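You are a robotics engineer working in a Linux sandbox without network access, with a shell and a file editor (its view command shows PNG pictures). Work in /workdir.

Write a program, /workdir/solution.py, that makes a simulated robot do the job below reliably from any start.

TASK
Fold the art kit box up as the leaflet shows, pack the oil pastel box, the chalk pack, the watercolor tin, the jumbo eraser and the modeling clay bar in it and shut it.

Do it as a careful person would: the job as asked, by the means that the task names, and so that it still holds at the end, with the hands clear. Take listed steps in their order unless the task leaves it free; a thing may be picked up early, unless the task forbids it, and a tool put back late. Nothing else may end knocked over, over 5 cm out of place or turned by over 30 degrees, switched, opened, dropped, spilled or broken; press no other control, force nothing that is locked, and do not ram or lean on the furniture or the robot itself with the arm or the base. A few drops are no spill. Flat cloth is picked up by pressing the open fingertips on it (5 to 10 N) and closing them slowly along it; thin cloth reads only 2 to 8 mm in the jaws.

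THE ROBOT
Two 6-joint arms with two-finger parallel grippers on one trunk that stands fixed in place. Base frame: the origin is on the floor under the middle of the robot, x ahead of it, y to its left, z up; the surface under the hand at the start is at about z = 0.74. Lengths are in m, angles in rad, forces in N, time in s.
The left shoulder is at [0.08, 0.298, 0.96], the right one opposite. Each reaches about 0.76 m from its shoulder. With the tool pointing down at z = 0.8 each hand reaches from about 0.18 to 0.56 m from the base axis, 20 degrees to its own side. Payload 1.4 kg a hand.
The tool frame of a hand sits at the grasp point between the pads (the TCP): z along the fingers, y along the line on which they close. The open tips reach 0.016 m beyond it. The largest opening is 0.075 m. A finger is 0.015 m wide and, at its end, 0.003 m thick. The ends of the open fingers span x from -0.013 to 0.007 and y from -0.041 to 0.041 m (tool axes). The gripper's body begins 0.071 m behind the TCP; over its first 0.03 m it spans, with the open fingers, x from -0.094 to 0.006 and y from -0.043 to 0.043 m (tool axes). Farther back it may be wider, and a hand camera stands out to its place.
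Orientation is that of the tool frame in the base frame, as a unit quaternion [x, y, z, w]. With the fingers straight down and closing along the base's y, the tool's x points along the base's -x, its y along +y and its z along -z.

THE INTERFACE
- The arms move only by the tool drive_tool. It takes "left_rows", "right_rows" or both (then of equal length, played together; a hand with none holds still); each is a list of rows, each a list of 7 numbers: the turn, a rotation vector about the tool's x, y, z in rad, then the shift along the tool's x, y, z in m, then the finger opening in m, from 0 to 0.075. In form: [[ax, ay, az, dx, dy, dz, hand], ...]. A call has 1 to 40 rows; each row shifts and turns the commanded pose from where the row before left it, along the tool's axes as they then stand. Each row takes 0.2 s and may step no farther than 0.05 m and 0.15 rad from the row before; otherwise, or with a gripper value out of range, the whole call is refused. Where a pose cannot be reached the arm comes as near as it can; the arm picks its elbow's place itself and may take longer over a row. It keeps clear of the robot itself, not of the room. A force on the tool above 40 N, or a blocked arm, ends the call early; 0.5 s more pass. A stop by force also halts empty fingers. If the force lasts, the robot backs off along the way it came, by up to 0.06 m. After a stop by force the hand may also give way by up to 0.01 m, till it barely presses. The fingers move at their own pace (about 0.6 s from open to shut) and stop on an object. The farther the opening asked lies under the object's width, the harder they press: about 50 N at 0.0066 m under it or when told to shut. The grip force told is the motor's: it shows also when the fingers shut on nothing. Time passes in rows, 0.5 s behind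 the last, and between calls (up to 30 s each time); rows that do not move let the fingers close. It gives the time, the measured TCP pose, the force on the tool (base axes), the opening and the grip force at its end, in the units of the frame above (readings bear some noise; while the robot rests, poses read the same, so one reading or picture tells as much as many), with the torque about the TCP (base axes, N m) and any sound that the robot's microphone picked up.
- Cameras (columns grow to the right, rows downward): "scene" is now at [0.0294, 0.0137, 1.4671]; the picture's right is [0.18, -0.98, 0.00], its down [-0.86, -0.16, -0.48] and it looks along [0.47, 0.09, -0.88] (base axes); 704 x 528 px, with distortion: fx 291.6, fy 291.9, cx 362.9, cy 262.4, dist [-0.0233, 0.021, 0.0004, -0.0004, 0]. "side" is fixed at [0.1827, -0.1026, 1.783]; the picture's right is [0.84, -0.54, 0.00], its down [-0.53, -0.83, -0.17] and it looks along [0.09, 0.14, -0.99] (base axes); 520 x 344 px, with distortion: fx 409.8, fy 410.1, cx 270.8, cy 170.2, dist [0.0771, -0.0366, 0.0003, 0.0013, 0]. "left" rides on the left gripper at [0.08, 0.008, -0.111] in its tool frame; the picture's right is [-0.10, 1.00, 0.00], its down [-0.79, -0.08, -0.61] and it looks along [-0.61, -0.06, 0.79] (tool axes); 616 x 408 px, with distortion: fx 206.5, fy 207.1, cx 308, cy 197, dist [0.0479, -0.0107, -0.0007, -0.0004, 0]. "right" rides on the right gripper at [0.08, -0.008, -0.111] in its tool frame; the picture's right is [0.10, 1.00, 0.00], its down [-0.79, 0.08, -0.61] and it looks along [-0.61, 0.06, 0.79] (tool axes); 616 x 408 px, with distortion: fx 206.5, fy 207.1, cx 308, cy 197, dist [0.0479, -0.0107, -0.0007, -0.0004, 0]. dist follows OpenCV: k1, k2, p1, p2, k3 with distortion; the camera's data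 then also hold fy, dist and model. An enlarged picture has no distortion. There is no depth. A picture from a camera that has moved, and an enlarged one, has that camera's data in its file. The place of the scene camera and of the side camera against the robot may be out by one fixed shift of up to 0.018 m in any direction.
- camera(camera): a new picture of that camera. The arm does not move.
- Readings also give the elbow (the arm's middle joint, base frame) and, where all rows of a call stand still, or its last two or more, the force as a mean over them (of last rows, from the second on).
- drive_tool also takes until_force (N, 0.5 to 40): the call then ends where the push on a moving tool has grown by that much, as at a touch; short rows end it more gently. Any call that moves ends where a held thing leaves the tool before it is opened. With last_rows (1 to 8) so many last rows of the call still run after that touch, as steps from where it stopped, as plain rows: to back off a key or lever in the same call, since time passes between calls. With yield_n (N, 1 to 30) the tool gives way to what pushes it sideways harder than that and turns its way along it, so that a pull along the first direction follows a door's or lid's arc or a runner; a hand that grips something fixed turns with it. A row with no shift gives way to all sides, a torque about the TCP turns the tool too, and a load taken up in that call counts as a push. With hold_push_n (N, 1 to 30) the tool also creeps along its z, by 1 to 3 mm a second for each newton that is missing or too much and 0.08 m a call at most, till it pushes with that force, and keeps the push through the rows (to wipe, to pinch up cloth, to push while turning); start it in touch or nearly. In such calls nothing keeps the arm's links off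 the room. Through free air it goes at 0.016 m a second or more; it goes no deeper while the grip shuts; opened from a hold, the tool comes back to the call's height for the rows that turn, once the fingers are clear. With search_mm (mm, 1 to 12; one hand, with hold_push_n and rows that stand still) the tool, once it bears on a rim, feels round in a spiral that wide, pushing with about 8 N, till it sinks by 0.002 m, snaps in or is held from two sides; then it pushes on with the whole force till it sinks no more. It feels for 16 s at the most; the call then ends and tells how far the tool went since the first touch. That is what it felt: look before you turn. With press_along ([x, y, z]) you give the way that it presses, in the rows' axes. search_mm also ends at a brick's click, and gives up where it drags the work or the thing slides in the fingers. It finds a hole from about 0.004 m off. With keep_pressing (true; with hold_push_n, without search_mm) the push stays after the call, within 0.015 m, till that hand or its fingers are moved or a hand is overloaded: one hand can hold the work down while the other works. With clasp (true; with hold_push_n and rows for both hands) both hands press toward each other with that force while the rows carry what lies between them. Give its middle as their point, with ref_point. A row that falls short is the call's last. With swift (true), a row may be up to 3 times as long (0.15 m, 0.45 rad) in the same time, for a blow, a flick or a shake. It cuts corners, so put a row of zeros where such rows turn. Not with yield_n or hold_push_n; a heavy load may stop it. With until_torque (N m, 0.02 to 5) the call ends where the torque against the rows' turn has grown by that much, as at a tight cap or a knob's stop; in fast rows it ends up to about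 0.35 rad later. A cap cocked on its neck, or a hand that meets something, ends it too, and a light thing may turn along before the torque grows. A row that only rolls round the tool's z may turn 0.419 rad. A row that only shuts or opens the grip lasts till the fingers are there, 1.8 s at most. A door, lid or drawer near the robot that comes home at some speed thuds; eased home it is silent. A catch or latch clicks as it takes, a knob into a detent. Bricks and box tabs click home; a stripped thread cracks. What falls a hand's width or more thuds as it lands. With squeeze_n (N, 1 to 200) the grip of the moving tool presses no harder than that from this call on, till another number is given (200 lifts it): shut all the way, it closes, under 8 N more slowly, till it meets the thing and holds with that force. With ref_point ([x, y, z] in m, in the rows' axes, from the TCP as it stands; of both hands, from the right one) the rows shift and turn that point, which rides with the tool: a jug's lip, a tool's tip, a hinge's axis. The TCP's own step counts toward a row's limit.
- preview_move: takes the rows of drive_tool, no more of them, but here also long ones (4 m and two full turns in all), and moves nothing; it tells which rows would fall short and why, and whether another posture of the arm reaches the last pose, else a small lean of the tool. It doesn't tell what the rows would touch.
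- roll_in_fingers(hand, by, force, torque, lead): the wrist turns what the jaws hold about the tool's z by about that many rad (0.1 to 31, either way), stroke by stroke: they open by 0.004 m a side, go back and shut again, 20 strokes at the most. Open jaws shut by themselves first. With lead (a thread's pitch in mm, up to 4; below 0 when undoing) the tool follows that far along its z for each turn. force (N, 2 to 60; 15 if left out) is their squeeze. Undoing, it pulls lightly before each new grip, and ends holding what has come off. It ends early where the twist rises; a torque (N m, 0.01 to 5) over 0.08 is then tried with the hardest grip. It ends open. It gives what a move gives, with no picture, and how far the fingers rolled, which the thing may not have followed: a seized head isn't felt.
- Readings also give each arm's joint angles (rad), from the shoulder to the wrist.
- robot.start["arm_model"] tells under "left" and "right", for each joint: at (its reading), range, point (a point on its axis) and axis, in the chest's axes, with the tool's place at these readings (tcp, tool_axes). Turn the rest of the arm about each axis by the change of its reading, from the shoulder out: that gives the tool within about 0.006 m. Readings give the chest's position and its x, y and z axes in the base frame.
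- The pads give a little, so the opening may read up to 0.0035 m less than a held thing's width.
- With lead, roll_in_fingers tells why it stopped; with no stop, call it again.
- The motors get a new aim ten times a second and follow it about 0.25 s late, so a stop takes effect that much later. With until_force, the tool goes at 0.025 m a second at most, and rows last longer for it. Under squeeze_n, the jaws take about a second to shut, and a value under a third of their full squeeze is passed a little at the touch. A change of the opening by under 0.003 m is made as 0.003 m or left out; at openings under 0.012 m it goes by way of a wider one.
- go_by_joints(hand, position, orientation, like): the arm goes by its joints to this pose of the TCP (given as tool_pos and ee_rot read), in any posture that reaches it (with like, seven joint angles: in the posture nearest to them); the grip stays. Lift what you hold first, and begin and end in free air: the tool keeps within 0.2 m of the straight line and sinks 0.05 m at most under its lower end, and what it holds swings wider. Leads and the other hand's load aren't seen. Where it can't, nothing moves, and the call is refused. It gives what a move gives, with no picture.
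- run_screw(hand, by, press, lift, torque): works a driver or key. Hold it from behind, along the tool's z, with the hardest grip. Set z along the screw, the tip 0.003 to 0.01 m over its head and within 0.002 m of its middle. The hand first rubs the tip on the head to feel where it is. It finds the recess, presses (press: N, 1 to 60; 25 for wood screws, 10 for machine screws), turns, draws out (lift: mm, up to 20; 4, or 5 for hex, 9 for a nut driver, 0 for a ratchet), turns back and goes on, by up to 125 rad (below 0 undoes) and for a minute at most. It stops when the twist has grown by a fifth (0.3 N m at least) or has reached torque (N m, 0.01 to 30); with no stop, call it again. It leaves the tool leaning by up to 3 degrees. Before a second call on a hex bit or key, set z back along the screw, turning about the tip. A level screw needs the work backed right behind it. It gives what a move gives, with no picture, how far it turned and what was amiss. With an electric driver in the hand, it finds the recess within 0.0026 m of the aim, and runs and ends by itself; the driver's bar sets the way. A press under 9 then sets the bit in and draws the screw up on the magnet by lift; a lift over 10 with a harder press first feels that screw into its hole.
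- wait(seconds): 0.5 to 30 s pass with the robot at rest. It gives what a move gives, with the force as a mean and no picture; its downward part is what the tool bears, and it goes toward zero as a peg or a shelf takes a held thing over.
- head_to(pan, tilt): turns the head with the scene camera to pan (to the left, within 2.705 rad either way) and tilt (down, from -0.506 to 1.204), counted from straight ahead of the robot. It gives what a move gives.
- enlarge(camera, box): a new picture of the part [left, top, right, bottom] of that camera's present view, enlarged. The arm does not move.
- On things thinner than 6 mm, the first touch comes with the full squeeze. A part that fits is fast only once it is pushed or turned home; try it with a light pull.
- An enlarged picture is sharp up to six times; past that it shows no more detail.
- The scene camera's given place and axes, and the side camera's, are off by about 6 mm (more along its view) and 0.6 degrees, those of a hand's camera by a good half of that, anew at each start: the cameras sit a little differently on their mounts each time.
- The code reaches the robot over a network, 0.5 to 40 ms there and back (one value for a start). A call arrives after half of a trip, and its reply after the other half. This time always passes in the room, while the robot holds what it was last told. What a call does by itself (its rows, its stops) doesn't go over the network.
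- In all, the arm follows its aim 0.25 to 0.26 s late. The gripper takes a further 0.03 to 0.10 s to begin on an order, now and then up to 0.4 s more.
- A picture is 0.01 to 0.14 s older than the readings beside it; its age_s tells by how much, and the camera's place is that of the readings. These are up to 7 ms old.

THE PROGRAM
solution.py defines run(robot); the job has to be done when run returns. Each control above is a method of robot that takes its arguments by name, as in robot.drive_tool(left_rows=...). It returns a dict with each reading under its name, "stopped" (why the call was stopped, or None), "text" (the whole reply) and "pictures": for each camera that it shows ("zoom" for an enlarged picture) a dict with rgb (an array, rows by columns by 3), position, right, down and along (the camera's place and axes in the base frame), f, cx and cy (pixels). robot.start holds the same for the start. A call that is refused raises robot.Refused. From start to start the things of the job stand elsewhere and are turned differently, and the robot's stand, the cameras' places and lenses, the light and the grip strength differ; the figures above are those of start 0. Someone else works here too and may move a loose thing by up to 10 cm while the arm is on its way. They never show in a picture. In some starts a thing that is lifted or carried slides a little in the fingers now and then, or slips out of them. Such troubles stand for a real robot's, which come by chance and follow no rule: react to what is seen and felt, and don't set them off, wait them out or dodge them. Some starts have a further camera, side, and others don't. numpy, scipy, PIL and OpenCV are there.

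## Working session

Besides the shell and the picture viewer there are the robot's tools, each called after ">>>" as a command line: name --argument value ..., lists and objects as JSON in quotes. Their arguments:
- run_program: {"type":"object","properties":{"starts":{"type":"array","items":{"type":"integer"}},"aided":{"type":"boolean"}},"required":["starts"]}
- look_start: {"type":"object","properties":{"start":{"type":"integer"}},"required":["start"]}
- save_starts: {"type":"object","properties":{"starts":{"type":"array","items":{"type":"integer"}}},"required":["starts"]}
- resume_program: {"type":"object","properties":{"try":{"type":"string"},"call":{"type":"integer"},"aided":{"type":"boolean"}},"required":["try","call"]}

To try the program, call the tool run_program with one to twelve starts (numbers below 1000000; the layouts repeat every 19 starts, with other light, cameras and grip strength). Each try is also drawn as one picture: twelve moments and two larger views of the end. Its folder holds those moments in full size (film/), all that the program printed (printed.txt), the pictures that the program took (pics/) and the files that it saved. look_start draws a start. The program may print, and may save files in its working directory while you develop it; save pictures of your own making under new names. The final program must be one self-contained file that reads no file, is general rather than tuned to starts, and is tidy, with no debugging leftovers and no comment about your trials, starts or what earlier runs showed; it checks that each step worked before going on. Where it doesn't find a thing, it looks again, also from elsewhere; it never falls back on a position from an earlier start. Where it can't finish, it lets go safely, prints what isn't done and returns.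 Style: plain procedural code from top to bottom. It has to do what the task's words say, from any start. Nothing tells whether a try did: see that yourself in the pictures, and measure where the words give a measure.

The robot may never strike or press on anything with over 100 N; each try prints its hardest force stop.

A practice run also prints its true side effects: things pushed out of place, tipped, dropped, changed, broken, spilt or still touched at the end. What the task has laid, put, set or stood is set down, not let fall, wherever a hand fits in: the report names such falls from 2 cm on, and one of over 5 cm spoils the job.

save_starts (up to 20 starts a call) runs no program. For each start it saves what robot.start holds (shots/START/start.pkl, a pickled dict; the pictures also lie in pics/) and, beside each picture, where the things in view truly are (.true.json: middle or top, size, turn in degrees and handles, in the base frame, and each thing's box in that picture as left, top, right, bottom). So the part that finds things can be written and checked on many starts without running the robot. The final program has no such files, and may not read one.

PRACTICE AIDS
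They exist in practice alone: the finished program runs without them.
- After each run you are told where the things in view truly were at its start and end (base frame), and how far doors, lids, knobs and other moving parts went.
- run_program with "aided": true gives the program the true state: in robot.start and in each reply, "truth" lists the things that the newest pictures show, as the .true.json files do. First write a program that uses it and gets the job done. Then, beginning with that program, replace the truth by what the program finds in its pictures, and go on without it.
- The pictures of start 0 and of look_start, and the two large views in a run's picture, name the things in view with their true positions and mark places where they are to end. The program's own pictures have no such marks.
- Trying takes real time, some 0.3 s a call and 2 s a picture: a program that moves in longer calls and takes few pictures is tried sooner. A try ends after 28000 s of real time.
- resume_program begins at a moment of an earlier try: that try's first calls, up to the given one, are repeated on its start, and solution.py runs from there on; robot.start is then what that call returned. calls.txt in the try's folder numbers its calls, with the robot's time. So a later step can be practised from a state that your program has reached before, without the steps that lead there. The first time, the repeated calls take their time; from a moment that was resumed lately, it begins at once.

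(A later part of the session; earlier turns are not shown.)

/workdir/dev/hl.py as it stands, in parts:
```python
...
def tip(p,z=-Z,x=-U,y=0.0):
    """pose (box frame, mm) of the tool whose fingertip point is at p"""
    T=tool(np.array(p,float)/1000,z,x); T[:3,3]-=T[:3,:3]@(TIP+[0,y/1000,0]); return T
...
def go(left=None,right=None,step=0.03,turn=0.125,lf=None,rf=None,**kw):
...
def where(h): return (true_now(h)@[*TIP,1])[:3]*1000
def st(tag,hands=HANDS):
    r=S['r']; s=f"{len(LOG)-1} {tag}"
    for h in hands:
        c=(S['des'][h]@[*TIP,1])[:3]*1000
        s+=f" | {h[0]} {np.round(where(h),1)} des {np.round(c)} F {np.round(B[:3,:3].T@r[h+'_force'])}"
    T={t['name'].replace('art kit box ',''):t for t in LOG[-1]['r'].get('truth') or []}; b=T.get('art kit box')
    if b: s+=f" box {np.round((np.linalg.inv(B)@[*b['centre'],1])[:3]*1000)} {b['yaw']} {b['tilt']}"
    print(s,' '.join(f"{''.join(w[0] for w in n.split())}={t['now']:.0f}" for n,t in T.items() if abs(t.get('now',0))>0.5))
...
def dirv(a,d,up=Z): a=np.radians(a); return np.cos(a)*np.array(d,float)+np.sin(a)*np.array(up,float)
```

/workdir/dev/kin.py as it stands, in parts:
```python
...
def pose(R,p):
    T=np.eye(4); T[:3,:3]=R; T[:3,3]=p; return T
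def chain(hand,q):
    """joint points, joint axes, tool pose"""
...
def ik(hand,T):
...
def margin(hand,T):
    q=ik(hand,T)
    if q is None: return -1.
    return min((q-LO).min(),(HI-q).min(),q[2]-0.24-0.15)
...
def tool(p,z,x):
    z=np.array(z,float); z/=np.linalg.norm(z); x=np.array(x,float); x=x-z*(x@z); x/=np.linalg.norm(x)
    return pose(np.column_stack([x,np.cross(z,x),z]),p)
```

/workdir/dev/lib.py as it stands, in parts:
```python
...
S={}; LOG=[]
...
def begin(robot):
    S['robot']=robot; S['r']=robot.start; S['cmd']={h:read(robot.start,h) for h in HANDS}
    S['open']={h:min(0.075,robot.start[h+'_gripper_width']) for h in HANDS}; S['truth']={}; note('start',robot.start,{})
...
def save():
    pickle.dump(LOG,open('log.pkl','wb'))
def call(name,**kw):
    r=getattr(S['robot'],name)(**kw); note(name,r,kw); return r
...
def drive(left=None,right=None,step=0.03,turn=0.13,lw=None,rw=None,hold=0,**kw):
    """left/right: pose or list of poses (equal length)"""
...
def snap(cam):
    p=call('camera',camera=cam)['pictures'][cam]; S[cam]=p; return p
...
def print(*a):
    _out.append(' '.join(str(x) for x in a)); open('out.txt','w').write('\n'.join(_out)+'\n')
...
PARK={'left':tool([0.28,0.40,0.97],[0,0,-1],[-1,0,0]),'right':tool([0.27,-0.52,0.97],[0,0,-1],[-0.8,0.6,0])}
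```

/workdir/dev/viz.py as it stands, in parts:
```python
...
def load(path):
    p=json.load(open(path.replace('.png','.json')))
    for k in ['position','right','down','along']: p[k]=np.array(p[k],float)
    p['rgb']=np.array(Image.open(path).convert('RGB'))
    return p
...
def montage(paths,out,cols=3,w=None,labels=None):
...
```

```bash
cd /workdir; cat dev/cal9.py dev/hl.py dev/e3.py dev/build.sh dev/mock.py dev/viz.py
```

```text
CAL={'right':dict(off=np.radians([0.84,-1.54,0.95,-2.16,1.28,0.8]),comp=np.radians([0,0.11,0.13,0.47,0,0]),he=pose(Rot.from_rotvec(np.radians([0.31,-0.28,0.02])).as_matrix(),[-0.00259,-0.00261,-0.0026])),
     'left':dict(off=np.radians([-0.6,-1.26,0.94,-1.12,-0.98,0.21]),comp=np.radians([0,0.09,0.08,0.59,0,0]),he=pose(Rot.from_rotvec(np.radians([-0.06,0.01,-0.03])).as_matrix(),[0.00118,0.00061,-0.00255]))}
def grav(h,q):
    pts,ax,T=chain(h,q)
    ms=[(1.24,(pts[1]+pts[2])/2,2),(0.85,(pts[2]+pts[3])/2,3),(0.46,(pts[3]+pts[4])/2,4),(0.35,pts[4],5),(0.65,(T@[-0.044,0,-0.09,1])[:3],6)]
    return np.array([sum(m*np.cross(c-pts[j],[0,0,-9.81])@ax[j] for m,c,k in ms if j<k) for j in range(6)])
def to_true(h,T):
    q=ik(h,T); return fk(h,q+CAL[h]['off']+CAL[h]['comp']*grav(h,q))
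def to_cmd(h,T):
    q=ik(h,T); return fk(h,q-CAL[h]['off']-CAL[h]['comp']*grav(h,q))
B=pose(rz(np.radians(-7.7)),[0.394,-0.123,0.740])
TIP=np.array([0.001,0,0.016])
U,V,Z=np.eye(3)
LAG=np.radians([0.32,0.8,0.55,0.45,0.45,0.42]); KP=np.array([80,80,80,15,12,12.])
def tip(p,z=-Z,x=-U,y=0.0):
    """pose (box frame, mm) of the tool whose fingertip point is at p"""
    T=tool(np.array(p,float)/1000,z,x); T[:3,3]-=T[:3,:3]@(TIP+[0,y/1000,0]); return T
def true_now(h): return np.linalg.inv(B)@to_true(h,read(S['r'],h))
def sync(h):
    S.setdefault('des',{})[h]=true_now(h); S.setdefault('slip',{})[h]=np.zeros(6); S.setdefault('push',{})[h]=np.zeros(3)
def go(left=None,right=None,step=0.03,turn=0.125,lf=None,rf=None,**kw):
    paths={h:(p if isinstance(p,list) else [p]) for h,p in (('left',left),('right',right)) if p is not None}
    for h in paths:
        if h not in S.get('des',{}): sync(h)
    n=max(len(p) for p in paths.values()); seq={h:[] for h in paths}; cur={h:S['des'][h] for h in paths}
    for i in range(n):
        tgt={h:p[min(i,len(p)-1)] for h,p in paths.items()}
        k=max(1,max(int(np.ceil(max(gap(cur[h],tgt[h])[0]/step,gap(cur[h],tgt[h])[1]/turn))) for h in paths))
        for h in paths: seq[h]+=[between(cur[h],tgt[h],j/k) for j in range(1,k+1)]
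        cur=tgt
    a={}
    for h in paths:
        f1={'left':lf,'right':rf}[h]; f0=S['push'][h]; f1=f0 if f1 is None else np.array(f1,float); S['push'][h]=f1
        q0=ik(h,B@S['des'][h]); a[h]=[]
        for i,T in enumerate(seq[h]):
            if margin(h,B@T)<0.03: print('   margin',len(LOG),h,ik(h,B@T),T[:3,3])
            q=ik(h,B@T); S['slip'][h]=np.clip(S['slip'][h]+(q-q0)/0.002,-1,1); q0=q
            pts,ax,M=chain(h,q); f=B[:3,:3]@(f0+(f1-f0)*min(1,(i+1)/min(3,len(seq[h]))))
            dq=np.cross(ax,(M@[*TIP,1])[:3]-pts)@f/KP
            a[h].append(fk(h,q-CAL[h]['off']-CAL[h]['comp']*grav(h,q)+LAG*S['slip'][h]+dq))
        S['des'][h]=seq[h][-1]
    r=drive(**a,step=0.0495,turn=0.149,**kw)
    if r['stopped'] or 'out of reach' in r['text']:
        for h in paths: sync(h)
    return r
def where(h): return (true_now(h)@[*TIP,1])[:3]*1000
def st(tag,hands=HANDS):
    r=S['r']; s=f"{len(LOG)-1} {tag}"
    for h in hands:
        c=(S['des'][h]@[*TIP,1])[:3]*1000
        s+=f" | {h[0]} {np.round(where(h),1)} des {np.round(c)} F {np.round(B[:3,:3].T@r[h+'_force'])}"
    T={t['name'].replace('art kit box ',''):t for t in LOG[-1]['r'].get('truth') or []}; b=T.get('art kit box')
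    if b: s+=f" box {np.round((np.linalg.inv(B)@[*b['centre'],1])[:3]*1000)} {b['yaw']} {b['tilt']}"
    print(s,' '.join(f"{''.join(w[0] for w in n.split())}={t['now']:.0f}" for n,t in T.items() if abs(t.get('now',0))>0.5))
def W(p): return (B@[*(np.array(p)/1000),1])[:3]
def dirv(a,d,up=Z): a=np.radians(a); return np.cos(a)*np.array(d,float)+np.sin(a)*np.array(up,float)
def run(robot):
    begin(robot)
    call('head_to',pan=-0.2,tilt=1.1)
    L=lambda z: tip([0,70,z],z=dirv(50,[0.2,-1,0],-Z),x=V)
    R=lambda p: tip(p,z=dirv(80,V,-Z),x=-U)
    go(L(150),R([0,-300,120]),lw=0,rw=0); snap('side'); snap('right')
    go(L(20),R([0,-368,30]));
    go(L(5),R([0,-367,5]),step=0.015); st('down')
    go(L(3),R([0,-367,0.5]),lf=[0,0,-10],step=0.002); st('down')
    go(right=R([0,-362,0]),rf=[0,6,-1]); st('push',['right']); snap('right')
    go(right=R([0,-361,25]),rf=[0,6,0]); st('lift',['right']); snap('right'); snap('side')
    go(right=R([0,-385,25]),rf=[0,0,0]); snap('side'); st('released',['right'])
    R=lambda p: tip(p,z=dirv(87,V,-Z),x=-V)
    go(right=[tip([0,-380,100]),tip([-100,-150,120],x=-V),R([-150,-40,40]),R([-169,-40,6])]); snap('right'); st('side',['right'])
    go(right=R([-169,-40,0.5]),step=0.002); st('down',['right'])
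    go(right=R([-166,-40,0]),rf=[7,0,-1]); st('push',['right']); snap('right')
    go(right=R([-161,-40,25]),rf=[7,0,0]); st('lift',['right']); snap('right')
    go(right=R([-180,-40,25]),rf=[0,0,0]); snap('right'); st('released',['right'])
    save()
#!/bin/bash
cd /workdir; cat dev/kin.py dev/lib.py "$@" > solution.py; python3 -m py_compile solution.py
"""dry run: perfect tracking, reports joint-limit trouble"""
import sys, pickle, runpy, os, json, glob; sys.path.insert(0,'/workdir/dev')
from kin import *
class Refused(Exception): pass
class Mock:
    Refused=Refused
    def __init__(s,start):
        s.start=start; s.r={k:v for k,v in start.items() if k!='pictures'}; s.T={h:read(start,h) for h in SIGN}; s.n=0; s.t=0
    def reply(s,**k):
        s.n+=1; r=dict(s.r); r['time']=round(s.t,1); r['text']=''; r['stopped']=None; r['pictures']={}
        for h in SIGN:
            r[h+'_tool_pos']=list(s.T[h][:3,3]); r[h+'_ee_rot']=list(Rot.from_matrix(s.T[h][:3,:3]).as_quat()); q=ik(h,s.T[h])
            if q is not None: r[h+'_joint angles']=list(np.insert(q,2,0))
        r.update(k); return r
    def drive_tool(s,left_rows=None,right_rows=None,**k):
        for h,rows in (('left',left_rows),('right',right_rows)):
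            bad=None
            for a in rows or []:
                s.T[h]=s.T[h]@pose(Rot.from_rotvec(a[:3]).as_matrix(),a[3:6]); s.r[h+'_gripper_width']=a[6]
                if margin(h,s.T[h])<0.005: bad=(ik(h,s.T[h]),s.T[h][:3,3])
            if bad is not None: sys.stdout.write(f'LIMIT call {s.n+1} {h} {bad}\n')
        s.t+=0.2*len(left_rows or right_rows)+0.5
        return s.reply()
    def go_by_joints(s,hand,position,orientation,**k):
        s.T[hand]=pose(Rot.from_quat(orientation).as_matrix(),position); return s.reply()
    def camera(s,camera): return s.reply(pictures={camera:s.start['pictures'][camera]})
    def enlarge(s,camera,box): return s.reply(pictures={'zoom':s.start['pictures'][camera]})
    def head_to(s,**k): return s.reply()
    def wait(s,**k): return s.reply()
if __name__=='__main__':
    st=pickle.load(open(f'/workdir/shots/{sys.argv[1]}/start.pkl','rb'))
    st['truth']=[t for f in glob.glob(f'/workdir/shots/{sys.argv[1]}/pics/*.true.json') for t in json.load(open(f))['things']]
    if len(sys.argv)>3:
        log=pickle.load(open(sys.argv[2]+'/log.pkl','rb')); st.update([e for e in log[:int(sys.argv[3])+1] if 'left_tool_pos' in e['r']][-1]['r'])
    os.makedirs('/tmp/mock',exist_ok=True); os.chdir('/tmp/mock'); m=Mock(st)
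    runpy.run_path('/workdir/solution.py')['run'](m); print('mock ok',m.n,'calls',round(m.t),'s'); os.system('grep margin out.txt | head')
import json, numpy as np, cv2, pickle, glob
from PIL import Image
def load(path):
    p=json.load(open(path.replace('.png','.json')))
    for k in ['position','right','down','along']: p[k]=np.array(p[k],float)
    p['rgb']=np.array(Image.open(path).convert('RGB'))
    return p
def project(p,P):
    d=np.asarray(P,float)-p['position']
    z=d@p['along']; x=d@p['right']/z; y=d@p['down']/z
    if 'dist' in p:
        k1,k2,p1,p2,k3=p['dist']; r2=x*x+y*y; s=1+k1*r2+k2*r2*r2+k3*r2**3
        x,y=x*s+2*p1*x*y+p2*(r2+2*x*x), y*s+p1*(r2+2*y*y)+2*p2*x*y
    return np.stack([p['cx']+p['f']*x,p['cy']+p.get('fy',p['f'])*y],-1)
def montage(paths,out,cols=3,w=None,labels=None):
    ims=[Image.open(q).convert('RGB') if isinstance(q,str) else Image.fromarray(q) for q in paths]
    if w: ims=[im.resize((w,int(im.height*w/im.width)),Image.LANCZOS) for im in ims]
    W=max(i.width for i in ims); H=max(i.height for i in ims)
    M=Image.new('RGB',(W*cols,H*((len(ims)+cols-1)//cols)))
    from PIL import ImageDraw
    for j,im in enumerate(ims):
        d=ImageDraw.Draw(im); t=labels[j] if labels else (paths[j].split('/')[-1] if isinstance(paths[j],str) else '')
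        d.rectangle([0,0,7*len(t),12],fill='black'); d.text((2,0),t,fill='yellow')
        M.paste(im,((j%cols)*W,(j//cols)*H))
    M.save(out)
```

View /workdir/start0/pics/000_scene.png

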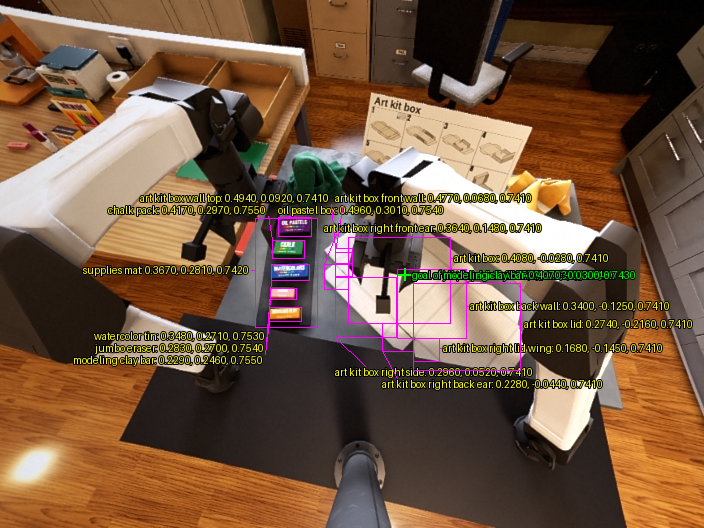

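```bash
cd /workdir; ls runs/011_start9 runs/011_start9/*; cat runs/011_start9/out.txt; ls shots/9/pics; python3 - <<'E'
import json
d=json.load(open('shots/9/pics/000_scene.true.json'))
for t in d['things']: print(t)
E
```

```text
runs/011_start9/calls.txt
runs/011_start9/film.png
runs/011_start9/log.pkl
runs/011_start9/out.txt
runs/011_start9/printed.txt
runs/011_start9/solution.py

runs/011_start9:
calls.txt
film
film.png
log.pkl
out.txt
pics
printed.txt
solution.py

runs/011_start9/film:
00_0s.png
01_0s.png
02_6s.png
03_6s.png
04_6s.png
05_6s.png
06_16s.png
07_16s.png
08_16s.png
09_16s.png
10_20s.png
11_20s.png

runs/011_start9/pics:
000_left.json
000_left.png
000_right.json
000_right.png
000_scene.json
000_scene.png
000_side.json
000_side.png
003_side.json
003_side.png
004_right.json
004_right.png
010_right.json
010_right.png
012_right.json
012_right.png
013_side.json
013_side.png
015_side.json
015_side.png
018_right.json
018_right.png
021_right.json
021_right.png
023_right.json
023_right.png
025_right.json
025_right.png
6 down | l [-1.1 70.3  5.7] des [-0. 70.  5.] F [-3.  2.  3.] | r [  -0.9 -367.1    3.8] des [   0. -367.    5.] F [-2.  2.  1.] box [-0.  0.  1.] 172.0 0 
7 down | l [-2.7 70.6  3.2] des [-0. 70.  3.] F [-4.  3. 13.] | r [  -1.9 -366.7   -0.9] des [   0. -367.    1.] F [1. 0. 3.] box [-0.  0.  1.] 172.0 0 
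8 push | r [  -1.  -357.8   -0.1] des [   0. -362.    0.] F [ 3. -8. -0.] box [-0.  0.  1.] 172.0 0 
10 lift | r [  -1.  -356.5   24.1] des [   0. -361.   25.] F [-0. -5. -3.] box [-0.  0.  1.] 172.0 0 l=3
14 released | r [  -1.6 -385.1   24.1] des [   0. -385.   25.] F [-5.  4.  1.] box [-0.  0.  1.] 172.0 0 
16 side | r [-169.3  -41.9    4.2] des [-169.  -40.    6.] F [2. 0. 2.] box [-0.  0.  1.] 172.0 0 
17 down | r [-170.1  -42.4    0.3] des [-169.  -40.    1.] F [ 1. -0.  3.] box [-0.  0.  1.] 172.0 0 
18 push | r [-158.2  -45.3    1. ] des [-166.  -40.    0.] F [-5. -1.  0.] box [ 5. -0.  1.] 174.0 0 
20 lift | r [-130.6  -28.5   35.1] des [-161.  -40.   25.] F [-0.  0. -2.] box [ 7. -0.  2.] 174.0 0 
23 released | r [-177.3  -40.8   26.6] des [-180.  -40.   25.] F [ 3.  2. -1.] box [ 7. -0.  1.] 174.0 0 
000_left.json
000_left.png
000_left.true.json
000_right.json
000_right.png
000_right.true.json
000_scene.json
000_scene.png
000_scene.true.json
000_side.json
000_side.png
000_side.true.json
{'name': 'art kit box', 'centre': [0.394, -0.123, 0.741], 'size': [0.223, 0.183, 0.003], 'yaw': 172.0, 'tilt': 0, 'foot_top_z': [0.74, 0.743], 'box': [364, 205, 449, 295]}
{'name': 'oil pastel box', 'centre': [0.494, 0.243, 0.754], 'size': [0.09, 0.05, 0.018], 'yaw': -76.0, 'tilt': 0, 'foot_top_z': [0.745, 0.763], 'box': [231, 194, 274, 224]}
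{'name': 'art kit box inside', 'top': [0.394, -0.125, 0.743], 'size': [0.196, 0.146], 'yaw': 172.0}
{'name': 'chalk pack', 'centre': [0.416, 0.239, 0.755], 'size': [0.085, 0.044, 0.021], 'yaw': -80.0, 'tilt': 0, 'foot_top_z': [0.745, 0.766], 'box': [230, 224, 271, 251]}
{'name': 'watercolor tin', 'centre': [0.347, 0.213, 0.753], 'size': [0.1, 0.04, 0.017], 'yaw': -76.0, 'tilt': 0, 'foot_top_z': [0.745, 0.762], 'box': [235, 251, 283, 279]}
{'name': 'jumbo eraser', 'centre': [0.281, 0.212, 0.754], 'size': [0.062, 0.026, 0.018], 'yaw': -80.0, 'tilt': 0, 'foot_top_z': [0.745, 0.763], 'box': [241, 284, 272, 302]}
{'name': 'modeling clay bar', 'centre': [0.227, 0.188, 0.755], 'size': [0.075, 0.028, 0.02], 'yaw': -76.0, 'tilt': 0, 'foot_top_z': [0.745, 0.765], 'box': [245, 305, 285, 328]}
{'name': 'art kit box right side', 'centre': [0.257, -0.105, 0.741], 'moves': 'turns', 'axis': [0.13, 0.99, 0.0], 'pivot': [0.284, -0.108, 0.741], 'now': 0.0, 'shut_open': [90.0, 0.0], 'box': [362, 286, 447, 319]}
{'name': 'art kit box right front ear', 'centre': [0.273, 0.012, 0.741], 'handles': [[0.28, 0.034, 0.741]], 'moves': 'turns', 'axis': [0.99, -0.13, 0.0], 'pivot': [0.268, -0.017, 0.741], 'now': -0.0, 'shut_open': [90.0, 0.0], 'box': [336, 285, 365, 309]}
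{'name': 'art kit box front wall', 'centre': [0.41, -0.006, 0.741], 'moves': 'turns', 'axis': [0.99, -0.13, 0.0], 'pivot': [0.406, -0.032, 0.741], 'now': -0.0, 'shut_open': [90.0, 0.0], 'box': [339, 212, 370, 287]}
{'name': 'art kit box wall top', 'centre': [0.414, 0.024, 0.741], 'moves': 'turns', 'axis': [0.99, -0.13, 0.0], 'pivot': [0.413, 0.02, 0.741], 'now': -0.0, 'shut_open': [90.0, 0.0], 'box': [336, 248, 345, 283]}
{'name': 'supplies mat', 'centre': [0.366, 0.223, 0.742], 'size': [0.14, 0.34, 0.005], 'yaw': -78.0, 'tilt': 0, 'foot_top_z': [0.74, 0.745], 'box': [222, 193, 299, 337]}
{'name': 'art kit box right back ear', 'centre': [0.242, -0.221, 0.741], 'handles': [[0.243, -0.244, 0.741]], 'moves': 'turns', 'axis': [-0.99, 0.13, 0.0], 'pivot': [0.245, -0.192, 0.741], 'now': 0.0, 'shut_open': [90.0, 0.0], 'box': [446, 296, 475, 320]}
{'name': 'art kit box inner wall', 'centre': [0.418, 0.053, 0.741], 'handles': [[0.42, 0.071, 0.741]], 'moves': 'turns', 'axis': [0.99, -0.13, 0.0], 'pivot': [0.414, 0.027, 0.741], 'now': -0.0, 'shut_open': [90.0, 0.0], 'box': [314, 199, 342, 282]}
{'name': 'art kit box back wall', 'centre': [0.378, -0.24, 0.741], 'moves': 'turns', 'axis': [-0.99, 0.13, 0.0], 'pivot': [0.382, -0.214, 0.741], 'now': -0.0, 'shut_open': [90.0, 0.0], 'box': [448, 208, 473, 298]}
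{'name': 'art kit box left front ear', 'centre': [0.546, -0.025, 0.741], 'handles': [[0.539, -0.001, 0.741]], 'moves': 'turns', 'axis': [0.99, -0.13, 0.0], 'pivot': [0.543, -0.054, 0.741], 'now': -0.0, 'shut_open': [90.0, 0.0]}
```

```bash
cd /workdir; cat > dev/e5.py <<'E'
def run(robot):
    begin(robot)
    call('head_to',pan=-0.2,tilt=1.15)
    L=lambda z: tip([30,10,z],z=dirv(45,[0.2,-1,0],-Z),x=V)
    lean=np.radians(15)
    zz=np.array([np.sin(lean),0.25,-np.cos(lean)])
    R=lambda p: tip(p,z=zz,x=np.cross([np.cos(lean),0,np.sin(lean)],zz)*-1)
    print(R([0,0,0])[:3,:3])
    go(L(150),R([-150,-120,120]),lw=0,rw=0); snap('side'); snap('right')
    go(L(20),R([-172,0,30]));
    go(L(5),R([-171,0,5]),step=0.015); st('down')
    go(L(3),R([-171,0,0.5]),lf=[0,0,-15],step=0.002); st('down')
    for k in range(4):
        go(right=R([-168,0,-0.5]),rf=[6,0,-1]); st('push',['right']); snap('right')
        go(right=R([-166,0,20]),rf=[6,0,0]); st('lift',['right']); snap('right')
        go(right=R([-180,0,20]),rf=[0,0,0]); st('released',['right'])
        go(right=R([-174,0,4]));go(right=R([-172,0,0.5]),step=0.002); st('down',['right'])
    save()
E
dev/build.sh dev/cal9.py dev/hl.py dev/e5.py; python3 dev/mock.py 9; head -5 /tmp/mock/out.txt
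```

```text
mock ok 35 calls 23 s
[[ 0.0628 -0.9659  0.2511]
 [-0.9701 -0.      0.2425]
 [-0.2343 -0.2588 -0.9371]]
   ! None ['']
   ! None ['']
```

>>> run_program --starts '[9]' --aided true

```text
start 9: the program ran to its end; ended at 23 s after 35 calls; force stops 0; side effects: art box is still touched; picture: runs/012_start9/film.png
truly, at the start (base frame, m): art kit box middle [0.394, -0.123, 0.741], turned 172.0 degrees; oil pastel box middle [0.494, 0.243, 0.754], turned -76.0 degrees; art kit box inside top [0.394, -0.125, 0.743], turned 172.0 degrees; chalk pack middle [0.416, 0.239, 0.755], turned -80.0 degrees; watercolor tin middle [0.347, 0.213, 0.753], turned -76.0 degrees; jumbo eraser middle [0.281, 0.212, 0.754], turned -80.0 degrees; modeling clay bar middle [0.227, 0.188, 0.755], turned -76.0 degrees; art kit box right side middle [0.257, -0.105, 0.741], turned to 0.0 degrees (shut 90.0, open 0.0); art kit box right front ear middle [0.273, 0.012, 0.741], turned to -0.0 degrees (shut 90.0, open 0.0); art kit box front wall middle [0.41, -0.006, 0.741], turned to -0.0 degrees (shut 90.0, open 0.0); art kit box wall top middle [0.414, 0.024, 0.741], turned to -0.0 degrees (shut 90.0, open 0.0); supplies mat middle [0.366, 0.223, 0.742], turned -78.0 degrees; art kit box right back ear middle [0.242, -0.221, 0.741], turned to 0.0 degrees (shut 90.0, open 0.0); art kit box inner wall middle [0.418, 0.053, 0.741], turned to -0.0 degrees (shut 90.0, open 0.0); art kit box back wall middle [0.378, -0.24, 0.741], turned to -0.0 degrees (shut 90.0, open 0.0); art kit box left front ear middle [0.546, -0.025, 0.741], turned to -0.0 degrees (shut 90.0, open 0.0)
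truly, at the end (base frame, m): art kit box middle [0.394, -0.123, 0.741], turned 172.0 degrees; oil pastel box middle [0.494, 0.243, 0.754], turned -76.0 degrees; art kit box inside top [0.394, -0.125, 0.743], turned 172.0 degrees; chalk pack middle [0.416, 0.239, 0.755], turned -80.0 degrees; watercolor tin middle [0.347, 0.213, 0.753], turned -76.0 degrees; jumbo eraser middle [0.281, 0.212, 0.754], turned -80.0 degrees; modeling clay bar middle [0.227, 0.188, 0.755], turned -76.0 degrees; art kit box right side middle [0.257, -0.105, 0.741], turned to 0.0 degrees (shut 90.0, open 0.0); art kit box front wall middle [0.41, -0.006, 0.741], turned to 0.0 degrees (shut 90.0, open 0.0); art kit box left side middle [0.531, -0.141, 0.742], turned to 0.0 degrees (shut 90.0, open 0.0); art kit box right front ear middle [0.273, 0.012, 0.742], turned to -0.0 degrees (shut 90.0, open 0.0); art kit box wall top middle [0.414, 0.024, 0.742], turned to -0.0 degrees (shut 90.0, open 0.0); art kit box right back ear middle [0.242, -0.221, 0.742], turned to 0.0 degrees (shut 90.0, open 0.0); art kit box back wall middle [0.379, -0.24, 0.741], turned to 0.0 degrees (shut 90.0, open 0.0); art kit box left front ear middle [0.547, -0.025, 0.742], turned to 0.0 degrees (shut 90.0, open 0.0); art kit box inner wall middle [0.418, 0.053, 0.742], turned to -0.0 degrees (shut 90.0, open 0.0)
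truly, parts that move: art kit box right side turns from 90 (shut) to 0 (open) degrees: 0 at the start, 0 to 0 on the way, 0 at the end; art kit box right front ear turns from 90 (shut) to 0 (open) degrees: -0 at the start, -0 to -0 on the way, -0 at the end; art kit box front wall turns from 90 (shut) to 0 (open) degrees: -0 at the start, -0 to -0 on the way, 0 at the end; art kit box wall top turns from 90 (shut) to 0 (open) degrees: -0 at the start, -0 to -0 on the way, -0 at the end; art kit box right back ear turns from 90 (shut) to 0 (open) degrees: 0 at the start, 0 to 0 on the way, 0 at the end; art kit box inner wall turns from 90 (shut) to 0 (open) degrees: -0 at the start, -0 to -0 on the way, -0 at the end; art kit box back wall turns from 90 (shut) to 0 (open) degrees: -0 at the start, -0 to -0 on the way, 0 at the end; art kit box left front ear turns from 90 (shut) to 0 (open) degrees: -0 at the start, -0 to -0 on the way, 0 at the end
```

```bash
cd /workdir; d=$(ls -dt runs/* | head -1); cat $d/out.txt; ls $d/pics | grep png; python3 - <<E
import sys; sys.path.insert(0,'dev')
from viz import *
fs=sorted(glob.glob('$d/pics/*_right.png'))[2:6]
montage(fs,'/tmp/m.png',cols=2)
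E
```

```text
[[ 0.0628 -0.9659  0.2511]
 [-0.9701 -0.      0.2425]
 [-0.2343 -0.2588 -0.9371]]
   ! None ["right hand out of reach, approached as far as the arm can: row 1 (row 1: the arm would meet the robot's body; short by 0.018 m and 0.017 rad)"]
6 down | l [27.1  9.8 11.1] des [27. 10. 11.] F [-3.  3.  2.] | r [-172.4   -2.7   29.6] des [-172.   -3.   30.] F [ 0. -3.  2.] box [-0.  0.  1.] 172.0 0 
   ! None ["right hand out of reach, approached as far as the arm can: row 1 (row 1: the arm would meet the robot's body; short by 0.008 m and 0.017 rad)"]
7 down | l [24.7 11.9  4.4] des [25. 12.  4.] F [-7.  5.  8.] | r [-172.5   -2.6   29.6] des [-172.   -3.   30.] F [-0. -3.  1.] box [-0.  0.  1.] 172.0 0 
8 push | r [-146.9    2.8    6.3] des [-168.   -0.   -1.] F [-1. -1.  3.] box [-0.  0.  1.] 172.0 0 
10 lift | r [-142.    11.2   31.1] des [-166.   -0.   20.] F [-3. -1. -2.] box [-0.  0.  1.] 172.0 0 
   ! None ["right hand out of reach, approached as far as the arm can: row 1 (row 1: the arm would meet the robot's body; short by 0.015 m and 0.035 rad)"]
12 released | r [-162.3    9.1   25.8] des [-162.    9.   26.] F [ 2.  3. -1.] box [-0.  0.  1.] 172.0 0 
   ! None ["right hand out of reach, approached as far as the arm can: row 1 (row 1: the arm would meet the robot's body; short by 0.032 m and 0.07 rad)"]
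   ! None ["right hand out of reach, approached as far as the arm can: row 1 (row 1: the arm would meet the robot's body; short by 0.009 m and 0.017 rad)"]
14 down | r [-163.7    5.5   24.6] des [-164.    6.   25.] F [ 3.  2. -2.] box [-0.  0.  1.] 172.0 0 
15 push | r [-150.1    2.3    6.8] des [-168.   -0.   -1.] F [-2.  0.  3.] box [-0.  0.  1.] 172.0 0 
17 lift | r [-146.2    6.3   31.5] des [-166.   -0.   20.] F [-1.  0. -5.] box [-0.  0.  1.] 172.0 0 
   ! None ["right hand out of reach, approached as far as the arm can: row 1 (row 1: the arm would meet the robot's body; short by 0.016 m and 0.035 rad)"]
19 released | r [-166.4    0.6   26.3] des [-166.    1.   26.] F [ 2.  1. -0.] box [-0.  0.  1.] 172.0 0 
   ! None ["right hand out of reach, approached as far as the arm can: row 1 (row 1: the arm would meet the robot's body; short by 0.029 m and 0.052 rad)"]
   ! None ["right hand out of reach, approached as far as the arm can: row 1 (row 1: the arm would meet the robot's body; short by 0.008 m and 0.017 rad)"]
21 down | r [-166.7    0.2   26.2] des [-167.    0.   26.] F [ 1.  2. -2.] box [-0.  0.  1.] 172.0 0 
22 push | r [-152.4    6.     5.9] des [-168.   -0.   -1.] F [-1.  1.  3.] box [-0.  0.  1.] 172.0 0 
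24 lift | r [-146.6    9.9   31.3] des [-166.   -0.   20.] F [-1. -0. -5.] box [-0.  0.  1.] 172.0 0 
   ! None ["right hand out of reach, approached as far as the arm can: row 1 (row 1: the arm would meet the robot's body; short by 0.018 m and 0.035 rad)"]
26 released | r [-164.2    6.4   27.4] des [-164.    6.   27.] F [ 0.  1. -3.] box [-0.  0.  1.] 172.0 0 
   ! None ["right hand out of reach, approached as far as the arm can: row 1 (row 1: the arm would meet the robot's body; short by 0.031 m and 0.07 rad)"]
   ! None ["right hand out of reach, approached as far as the arm can: row 1 (row 1: the arm would meet the robot's body; short by 0.009 m and 0.017 rad)"]
28 down | r [-165.6    5.3   26.7] des [-166.    5.   27.] F [ 1.  1. -1.] box [-0.  0.  1.] 172.0 0 
29 push | r [-150.7    2.3    6.1] des [-168.   -0.   -1.] F [-2. -2.  3.] box [-0.  0.  1.] 172.0 0 
31 lift | r [-145.2    5.9   30.3] des [-166.   -0.   20.] F [ 1.  2. -2.] box [-0.  0.  1.] 172.0 0 
   ! None ["right hand out of reach, approached as far as the arm can: row 1 (row 1: the arm would meet the robot's body; short by 0.016 m and 0.035 rad)"]
33 released | r [-164.1    2.5   25.7] des [-164.    2.   26.] F [ 1.  2. -2.] box [-0.  0.  1.] 172.0 0 
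   ! None ["right hand out of reach, approached as far as the arm can: row 1 (row 1: the arm would meet the robot's body; short by 0.029 m and 0.052 rad)"]
   ! None ["right hand out of reach, approached as far as the arm can: row 1 (row 1: the arm would meet the robot's body; short by 0.008 m and 0.017 rad)"]
35 down | r [-165.5    1.3   24.7] des [-166.    1.   25.] F [ 2.  1. -1.] box [-0.  0.  1.] 172.0 0 
000_left.png
000_right.png
000_scene.png
000_side.png
003_side.png
004_right.png
010_right.png
012_right.png
018_right.png
020_right.png
025_right.png
028_right.png
033_right.png
035_right.png
```

View /tmp/m.png

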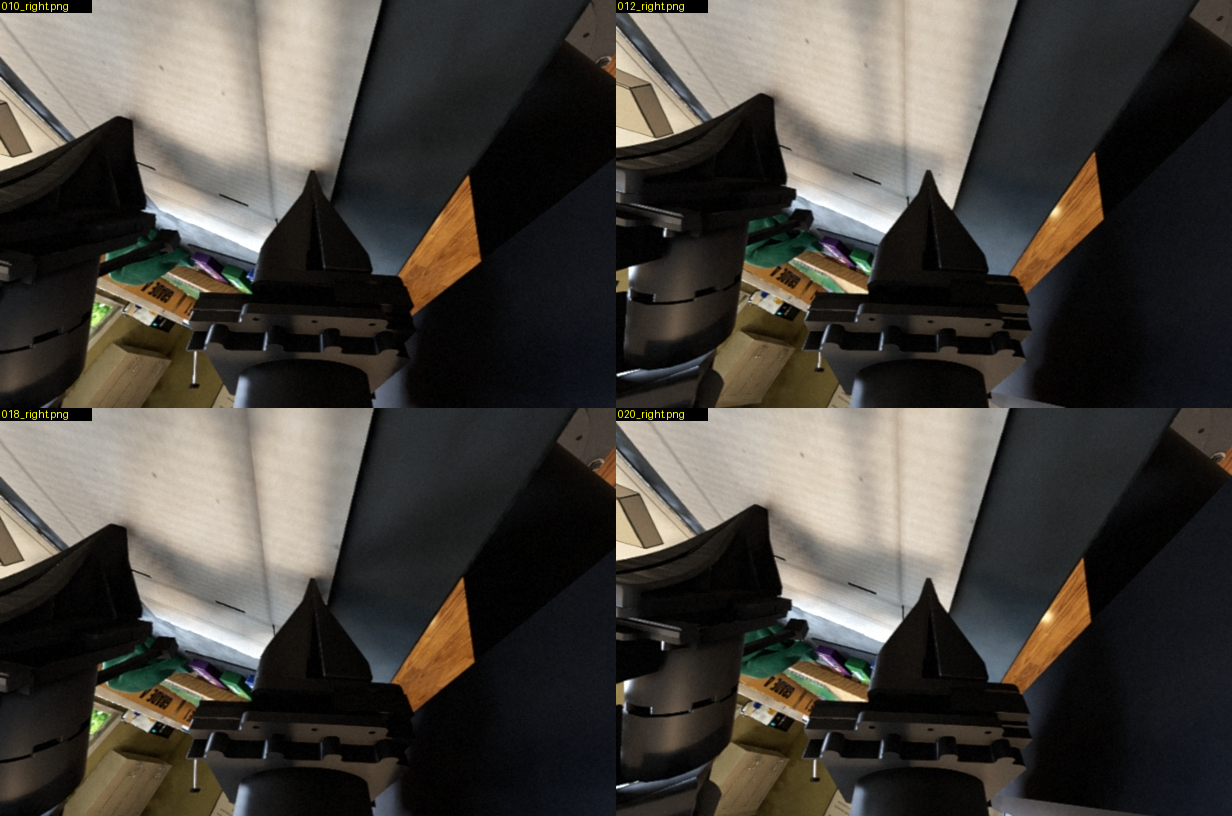

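```bash
cd /workdir; d=$(ls -dt runs/* | head -1); python3 - <<E
from PIL import Image
im=Image.open('$d/film.png'); print(im.size)
im=Image.open('$d/film/11_23s.png') if False else None
import glob
print(sorted(glob.glob('$d/film/*')))
E
```

```text
(1280, 1000)
['runs/012_start9/film/00_0s.png', 'runs/012_start9/film/01_0s.png', 'runs/012_start9/film/02_7s.png', 'runs/012_start9/film/03_7s.png', 'runs/012_start9/film/04_12s.png', 'runs/012_start9/film/05_12s.png', 'runs/012_start9/film/06_17s.png', 'runs/012_start9/film/07_17s.png', 'runs/012_start9/film/08_22s.png', 'runs/012_start9/film/09_22s.png', 'runs/012_start9/film/10_23s.png', 'runs/012_start9/film/11_23s.png']
```

View /workdir/runs/012_start9/film.png

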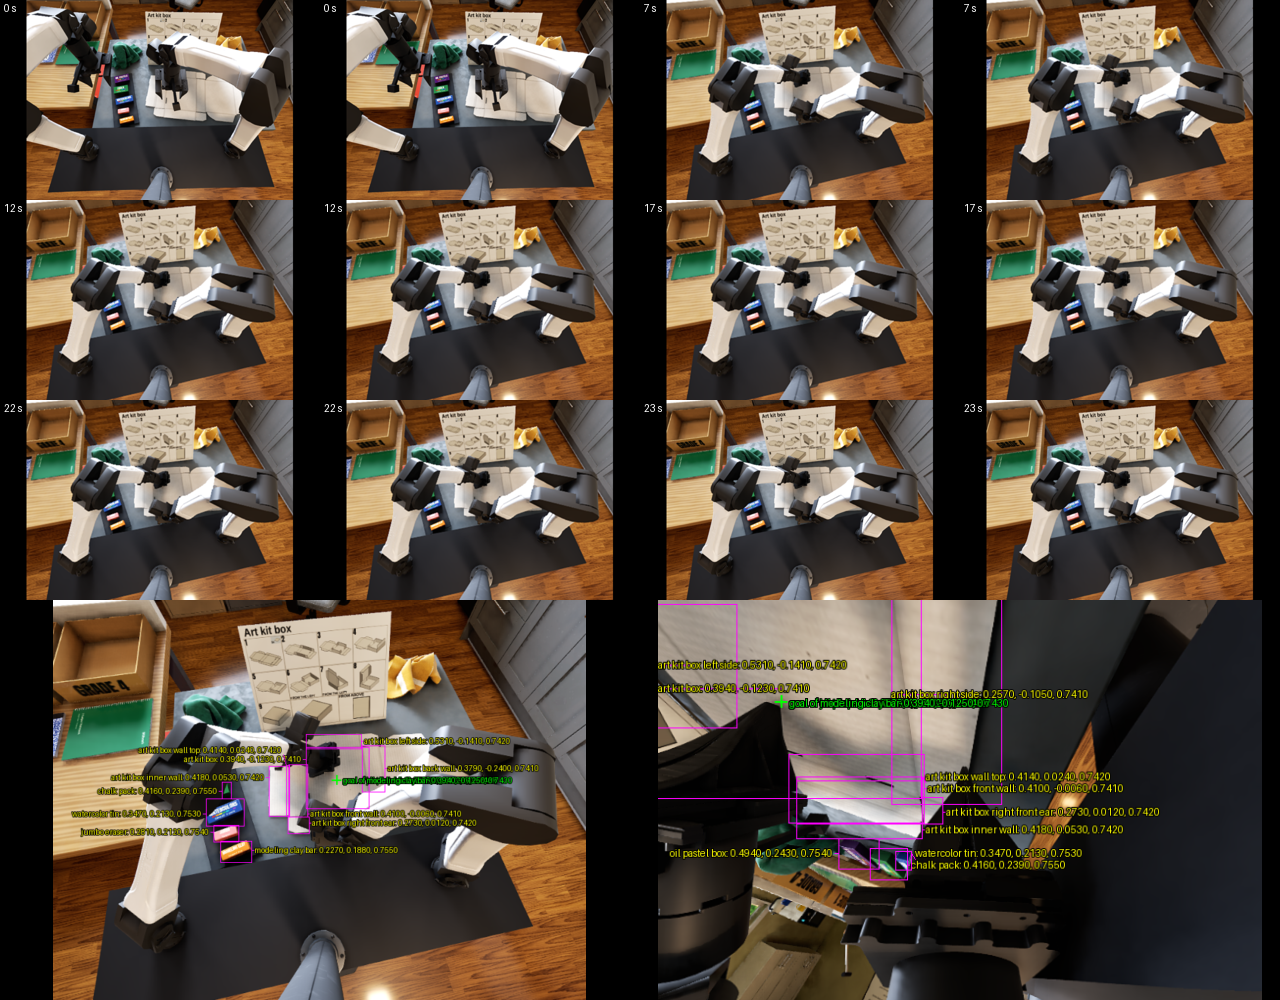

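```bash
cd /workdir; cat > dev/e6.py <<'E'
import re
def row(A,Bb,w):
    D=np.linalg.inv(A)@Bb
    return [float(x) for x in [*Rot.from_matrix(D[:3,:3]).as_rotvec(),*D[:3,3],w]]
def run(robot):
    begin(robot)
    drive(left=PARK['left'],right=tool([0.36,-0.2,0.9],[0,0,-1],[-1,0,0]))
    rng=np.random.default_rng(0); out=[]
    n=0
    while n<150:
        z=np.array([rng.uniform(-0.3,0.7),rng.uniform(-0.8,0.8),-1]); a=rng.uniform(0,2*np.pi)
        p=[0.36,rng.uniform(-0.35,0.05),rng.uniform(0.75,0.84)]
        T0=tool(p,z,[np.cos(a),np.sin(a),0]); Ts=[pose(T0[:3,:3],T0[:3,3]-[0.006*i,0,0]) for i in range(38)]
        if min(margin('right',T) for T in Ts[:25])<0.05: continue
        w=[0,0.075][n%2]
        rows=[row(A,Bb,w) for A,Bb in zip([S['cmd']['right']]+Ts,Ts)]
        r=robot.preview_move(right_rows=rows); n+=1
        out.append((T0,w,r['text']))
    pickle.dump(out,open('prev.pkl','wb'))
E
dev/build.sh dev/e6.py
```

```text
(no output)
```

>>> run_program --starts '[9]'

```text
start 9: the program ran to its end; ended at 4 s after 151 calls; force stops 0; side effects: none; picture: runs/013_start9/film.png
truly, at the start (base frame, m): art kit box middle [0.394, -0.123, 0.741], turned 172.0 degrees; oil pastel box middle [0.494, 0.243, 0.754], turned -76.0 degrees; art kit box inside top [0.394, -0.125, 0.743], turned 172.0 degrees; chalk pack middle [0.416, 0.239, 0.755], turned -80.0 degrees; watercolor tin middle [0.347, 0.213, 0.753], turned -76.0 degrees; jumbo eraser middle [0.281, 0.212, 0.754], turned -80.0 degrees; modeling clay bar middle [0.227, 0.188, 0.755], turned -76.0 degrees; art kit box right side middle [0.257, -0.105, 0.741], turned to 0.0 degrees (shut 90.0, open 0.0); art kit box right front ear middle [0.273, 0.012, 0.741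], turned to -0.0 degrees (shut 90.0, open 0.0); art kit box front wall middle [0.41, -0.006, 0.741], turned to -0.0 degrees (shut 90.0, open 0.0); art kit box wall top middle [0.414, 0.024, 0.741], turned to -0.0 degrees (shut 90.0, open 0.0); supplies mat middle [0.366, 0.223, 0.742], turned -78.0 degrees; art kit box right back ear middle [0.242, -0.221, 0.741], turned to 0.0 degrees (shut 90.0, open 0.0); art kit box inner wall middle [0.418, 0.053, 0.741], turned to -0.0 degrees (shut 90.0, open 0.0); art kit box back wall middle [0.378, -0.24, 0.741], turned to -0.0 degrees (shut 90.0, open 0.0); art kit box left front ear middle [0.546, -0.025, 0.741], turned to -0.0 degrees (shut 90.0, open 0.0)
truly, at the end (base frame, m): art kit box middle [0.394, -0.123, 0.741], turned 172.0 degrees; oil pastel box middle [0.494, 0.243, 0.754], turned -76.0 degrees; art kit box inside top [0.394, -0.125, 0.743], turned 172.0 degrees; chalk pack middle [0.416, 0.239, 0.755], turned -80.0 degrees; watercolor tin middle [0.347, 0.213, 0.753], turned -76.0 degrees; jumbo eraser middle [0.281, 0.212, 0.754], turned -80.0 degrees; modeling clay bar middle [0.227, 0.188, 0.755], turned -76.0 degrees; art kit box back wall middle [0.378, -0.24, 0.741], turned to -0.0 degrees (shut 90.0, open 0.0); art kit box right back ear middle [0.242, -0.221, 0.741], turned to 0.0 degrees (shut 90.0, open 0.0); art kit box right side middle [0.257, -0.105, 0.741], turned to 0.0 degrees (shut 90.0, open 0.0); art kit box lid middle [0.363, -0.352, 0.741], turned to 0.0 degrees (shut 90.0, open 0.0); art kit box left back ear middle [0.515, -0.258, 0.741], turned to 0.0 degrees (shut 90.0, open 0.0); art kit box left side middle [0.531, -0.141, 0.741], turned to 0.0 degrees (shut 90.0, open 0.0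); art kit box right lid wing middle [0.236, -0.339, 0.741], turned to 0.0 degrees (shut 90.0, open 0.0); art kit box front wall middle [0.41, -0.006, 0.741], turned to -0.0 degrees (shut 90.0, open 0.0); art kit box left lid wing middle [0.49, -0.373, 0.741], turned to 0.0 degrees (shut 90.0, open 0.0)
truly, parts that move: art kit box right side turns from 90 (shut) to 0 (open) degrees: 0 at the start, 0 to 0 on the way, 0 at the end; art kit box right front ear turns from 90 (shut) to 0 (open) degrees: -0 at the start, -0 to -0 on the way, -0 at the end; art kit box front wall turns from 90 (shut) to 0 (open) degrees: -0 at the start, -0 to -0 on the way, -0 at the end; art kit box wall top turns from 90 (shut) to 0 (open) degrees: -0 at the start, -0 to -0 on the way, -0 at the end; art kit box right back ear turns from 90 (shut) to 0 (open) degrees: 0 at the start, 0 to 0 on the way, 0 at the end; art kit box inner wall turns from 90 (shut) to 0 (open) degrees: -0 at the start, -0 to -0 on the way, -0 at the end; art kit box back wall turns from 90 (shut) to 0 (open) degrees: -0 at the start, -0 to -0 on the way, -0 at the end; art kit box left front ear turns from 90 (shut) to 0 (open) degrees: -0 at the start, -0 to -0 on the way, -0 at the end
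```

```bash
cd /workdir; python3 - <<'E'
import pickle,sys,re
sys.path.insert(0,'dev')
from kin import *
np.set_printoptions(precision=3,suppress=True,linewidth=200)
D=pickle.load(open('runs/013_start9/prev.pkl','rb'))
for T,w,t in D[:5]: print(T[:3,3],w,t[:700]); print()
E
```

```text
[ 0.36  -0.133  0.834] 0 right hand would fall short: row 20, 21, 22, 23, 24, 25, 26, 27, 28, 29, 30, 31, 32, 33, 34, 35, 36, 37, 38 (row 20: the arm would meet the robot's body; short by 0.004 m and 0.0 rad; no clear posture reaches the last pose from here)

[ 0.36  -0.337  0.816] 0.075 right hand would fall short: row 14, 15, 16, 17, 18, 19, 20, 21, 22, 23, 24, 25, 26, 27, 28, 29, 30, 31, 32, 33, 34, 35, 36, 37, 38 (row 14: the arm would meet the robot's body; short by 0.004 m and 0.0 rad; no clear posture reaches the last pose from here)

[ 0.36  -0.23   0.788] 0 right hand would fall short: row 31, 32, 33, 34, 35, 36, 37, 38 (row 31: the arm would meet the robot's body; short by 0.008 m and 0.0 rad; no clear posture reaches the last pose from here)

[0.36  0.024 0.782] 0.075 right hand would fall short: row 16, 17, 18, 19, 20, 21, 22, 23, 24, 25, 26, 27, 28, 29, 30, 31, 32, 33, 34, 35, 36, 37, 38 (row 16: the arm would meet the robot's body; short by 0.006 m and 0.0 rad; no clear posture reaches the last pose from here)

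[ 0.36  -0.215  0.785] 0 right hand would fall short: row 26, 27, 28, 29, 30, 31, 32, 33, 34, 35, 36, 37, 38 (row 26: the arm would meet the robot's body; short by 0.007 m and 0.0 rad; no clear posture reaches the last pose from here)
```

```bash
cd /workdir; cat > dev/guardfit.py <<'E'
import pickle,sys,re
sys.path.insert(0,'dev')
from kin import *
from scipy.optimize import least_squares
np.set_printoptions(precision=3,suppress=True,linewidth=200)
D=pickle.load(open('runs/013_start9/prev.pkl','rb'))
data=[]
for T,w,t in D:
    m=re.search(r"\(row (\d+): the arm would meet the robot's body; short by ([\d.]+) m",t)
    if not m: continue
    i=int(m[1])-1
    if i<1: continue
    T=T.copy(); T[0,3]-=0.006*i-0.003
    data.append((T,w))
print(len(data))
def dist(P,x0,z0):
    dx=P[...,0]-x0; dz=P[...,2]-z0
    return np.where((dx>0)&(dz>0),np.hypot(dx,dz),np.maximum(dx,dz))
def parts(T,w,p):
    q=ik('right',T); pts,ax,_=chain('right',q)
    def seg(a,b): return np.linspace(a,b,8)
    tp=lambda P:(T[:3,:3]@np.array(P).T).T+T[:3,3]
    return [(tp(seg([-0.044,0,p[2]],[-0.044,0,-0.166])),p[3]),(tp(seg([p[4],-p[6],p[5]],[p[4],p[6],p[5]])),p[7]),(tp([[p[8],-0.008,p[9]]]),p[10]),
            (seg(pts[3],pts[4]),p[11]),(tp([[0,w/2,0.01],[0,-w/2,0.01]]),p[12]),(tp([[p[13],w/2+p[15],p[14]],[p[13],-w/2-p[15],p[14]]]),p[16]),(tp([[p[17],w/2+p[19],p[18]],[p[17],-w/2-p[19],p[18]]]),p[20])]
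p0=np.array([0.14,0.9,-0.1,0.045,-0.044,-0.075,0.03,0.05,0.08,-0.11,0.04,0.05,0.02,-0.08,-0.05,0.02,0.03,0,-0.05,0.02,0.03])
def ds(p): return np.array([[dist(P,p[0],p[1]).min()-r for P,r in parts(T,w,p)] for T,w in data])
s=least_squares(lambda p:np.r_[ds(p).min(1),0.03*(p-p0)],p0,loss='soft_l1',f_scale=0.003)
print(s.x); d=ds(s.x); print(np.sort(d.min(1))*1000); print(np.bincount(d.argmin(1)))
E
python3 dev/guardfit.py
```

```text
150
[ 0.144  0.843 -0.103  0.049 -0.034 -0.061  0.02   0.071  0.083 -0.119  0.037  0.039  0.025 -0.085 -0.061  0.011  0.033  0.009 -0.035  0.01   0.024]
[-21.898 -18.909 -17.481 -15.274 -12.875 -12.199 -10.813 -10.79  -10.438  -9.738  -9.664  -9.46   -8.776  -8.556  -8.012  -7.959  -7.924  -6.993  -6.611  -6.304  -6.254  -6.179  -5.994  -5.957
  -5.867  -5.808  -5.735  -5.705  -5.685  -5.346  -5.269  -5.033  -4.805  -4.708  -4.475  -4.454  -4.11   -3.813  -3.723  -3.72   -3.361  -3.255  -2.887  -2.848  -2.526  -2.516  -2.472  -2.304
  -2.28   -2.191  -2.116  -2.064  -1.845  -1.783  -1.758  -1.719  -1.542  -1.41   -1.258  -1.16   -1.108  -1.059  -0.963  -0.843  -0.642  -0.541  -0.358  -0.303  -0.27   -0.25   -0.226  -0.151
  -0.07   -0.052   0.121   0.154   0.2     0.237   0.307   0.437   0.678   0.921   0.937   0.973   1.036   1.114   1.17    1.183   1.219   1.358   1.402   1.414   1.471   1.483   1.504   1.552
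   1.575   1.732   1.741   1.82    1.822   1.861   2.062   2.117   2.139   2.264   2.265   2.359   2.491   2.561   2.607   2.702   2.81    2.903   2.917   2.928   2.931   3.105   3.475   3.765
   3.814   3.988   4.409   5.138   5.624   5.901   6.137   7.147   7.409   7.414  10.145  10.318  10.4    11.243  11.514  13.04   13.504  13.564  14.665  14.816  16.571  18.859  19.076  19.374
  19.416  19.502  21.091  27.502  29.791  38.698]
[ 2 88 18  0  9 19 14]
```

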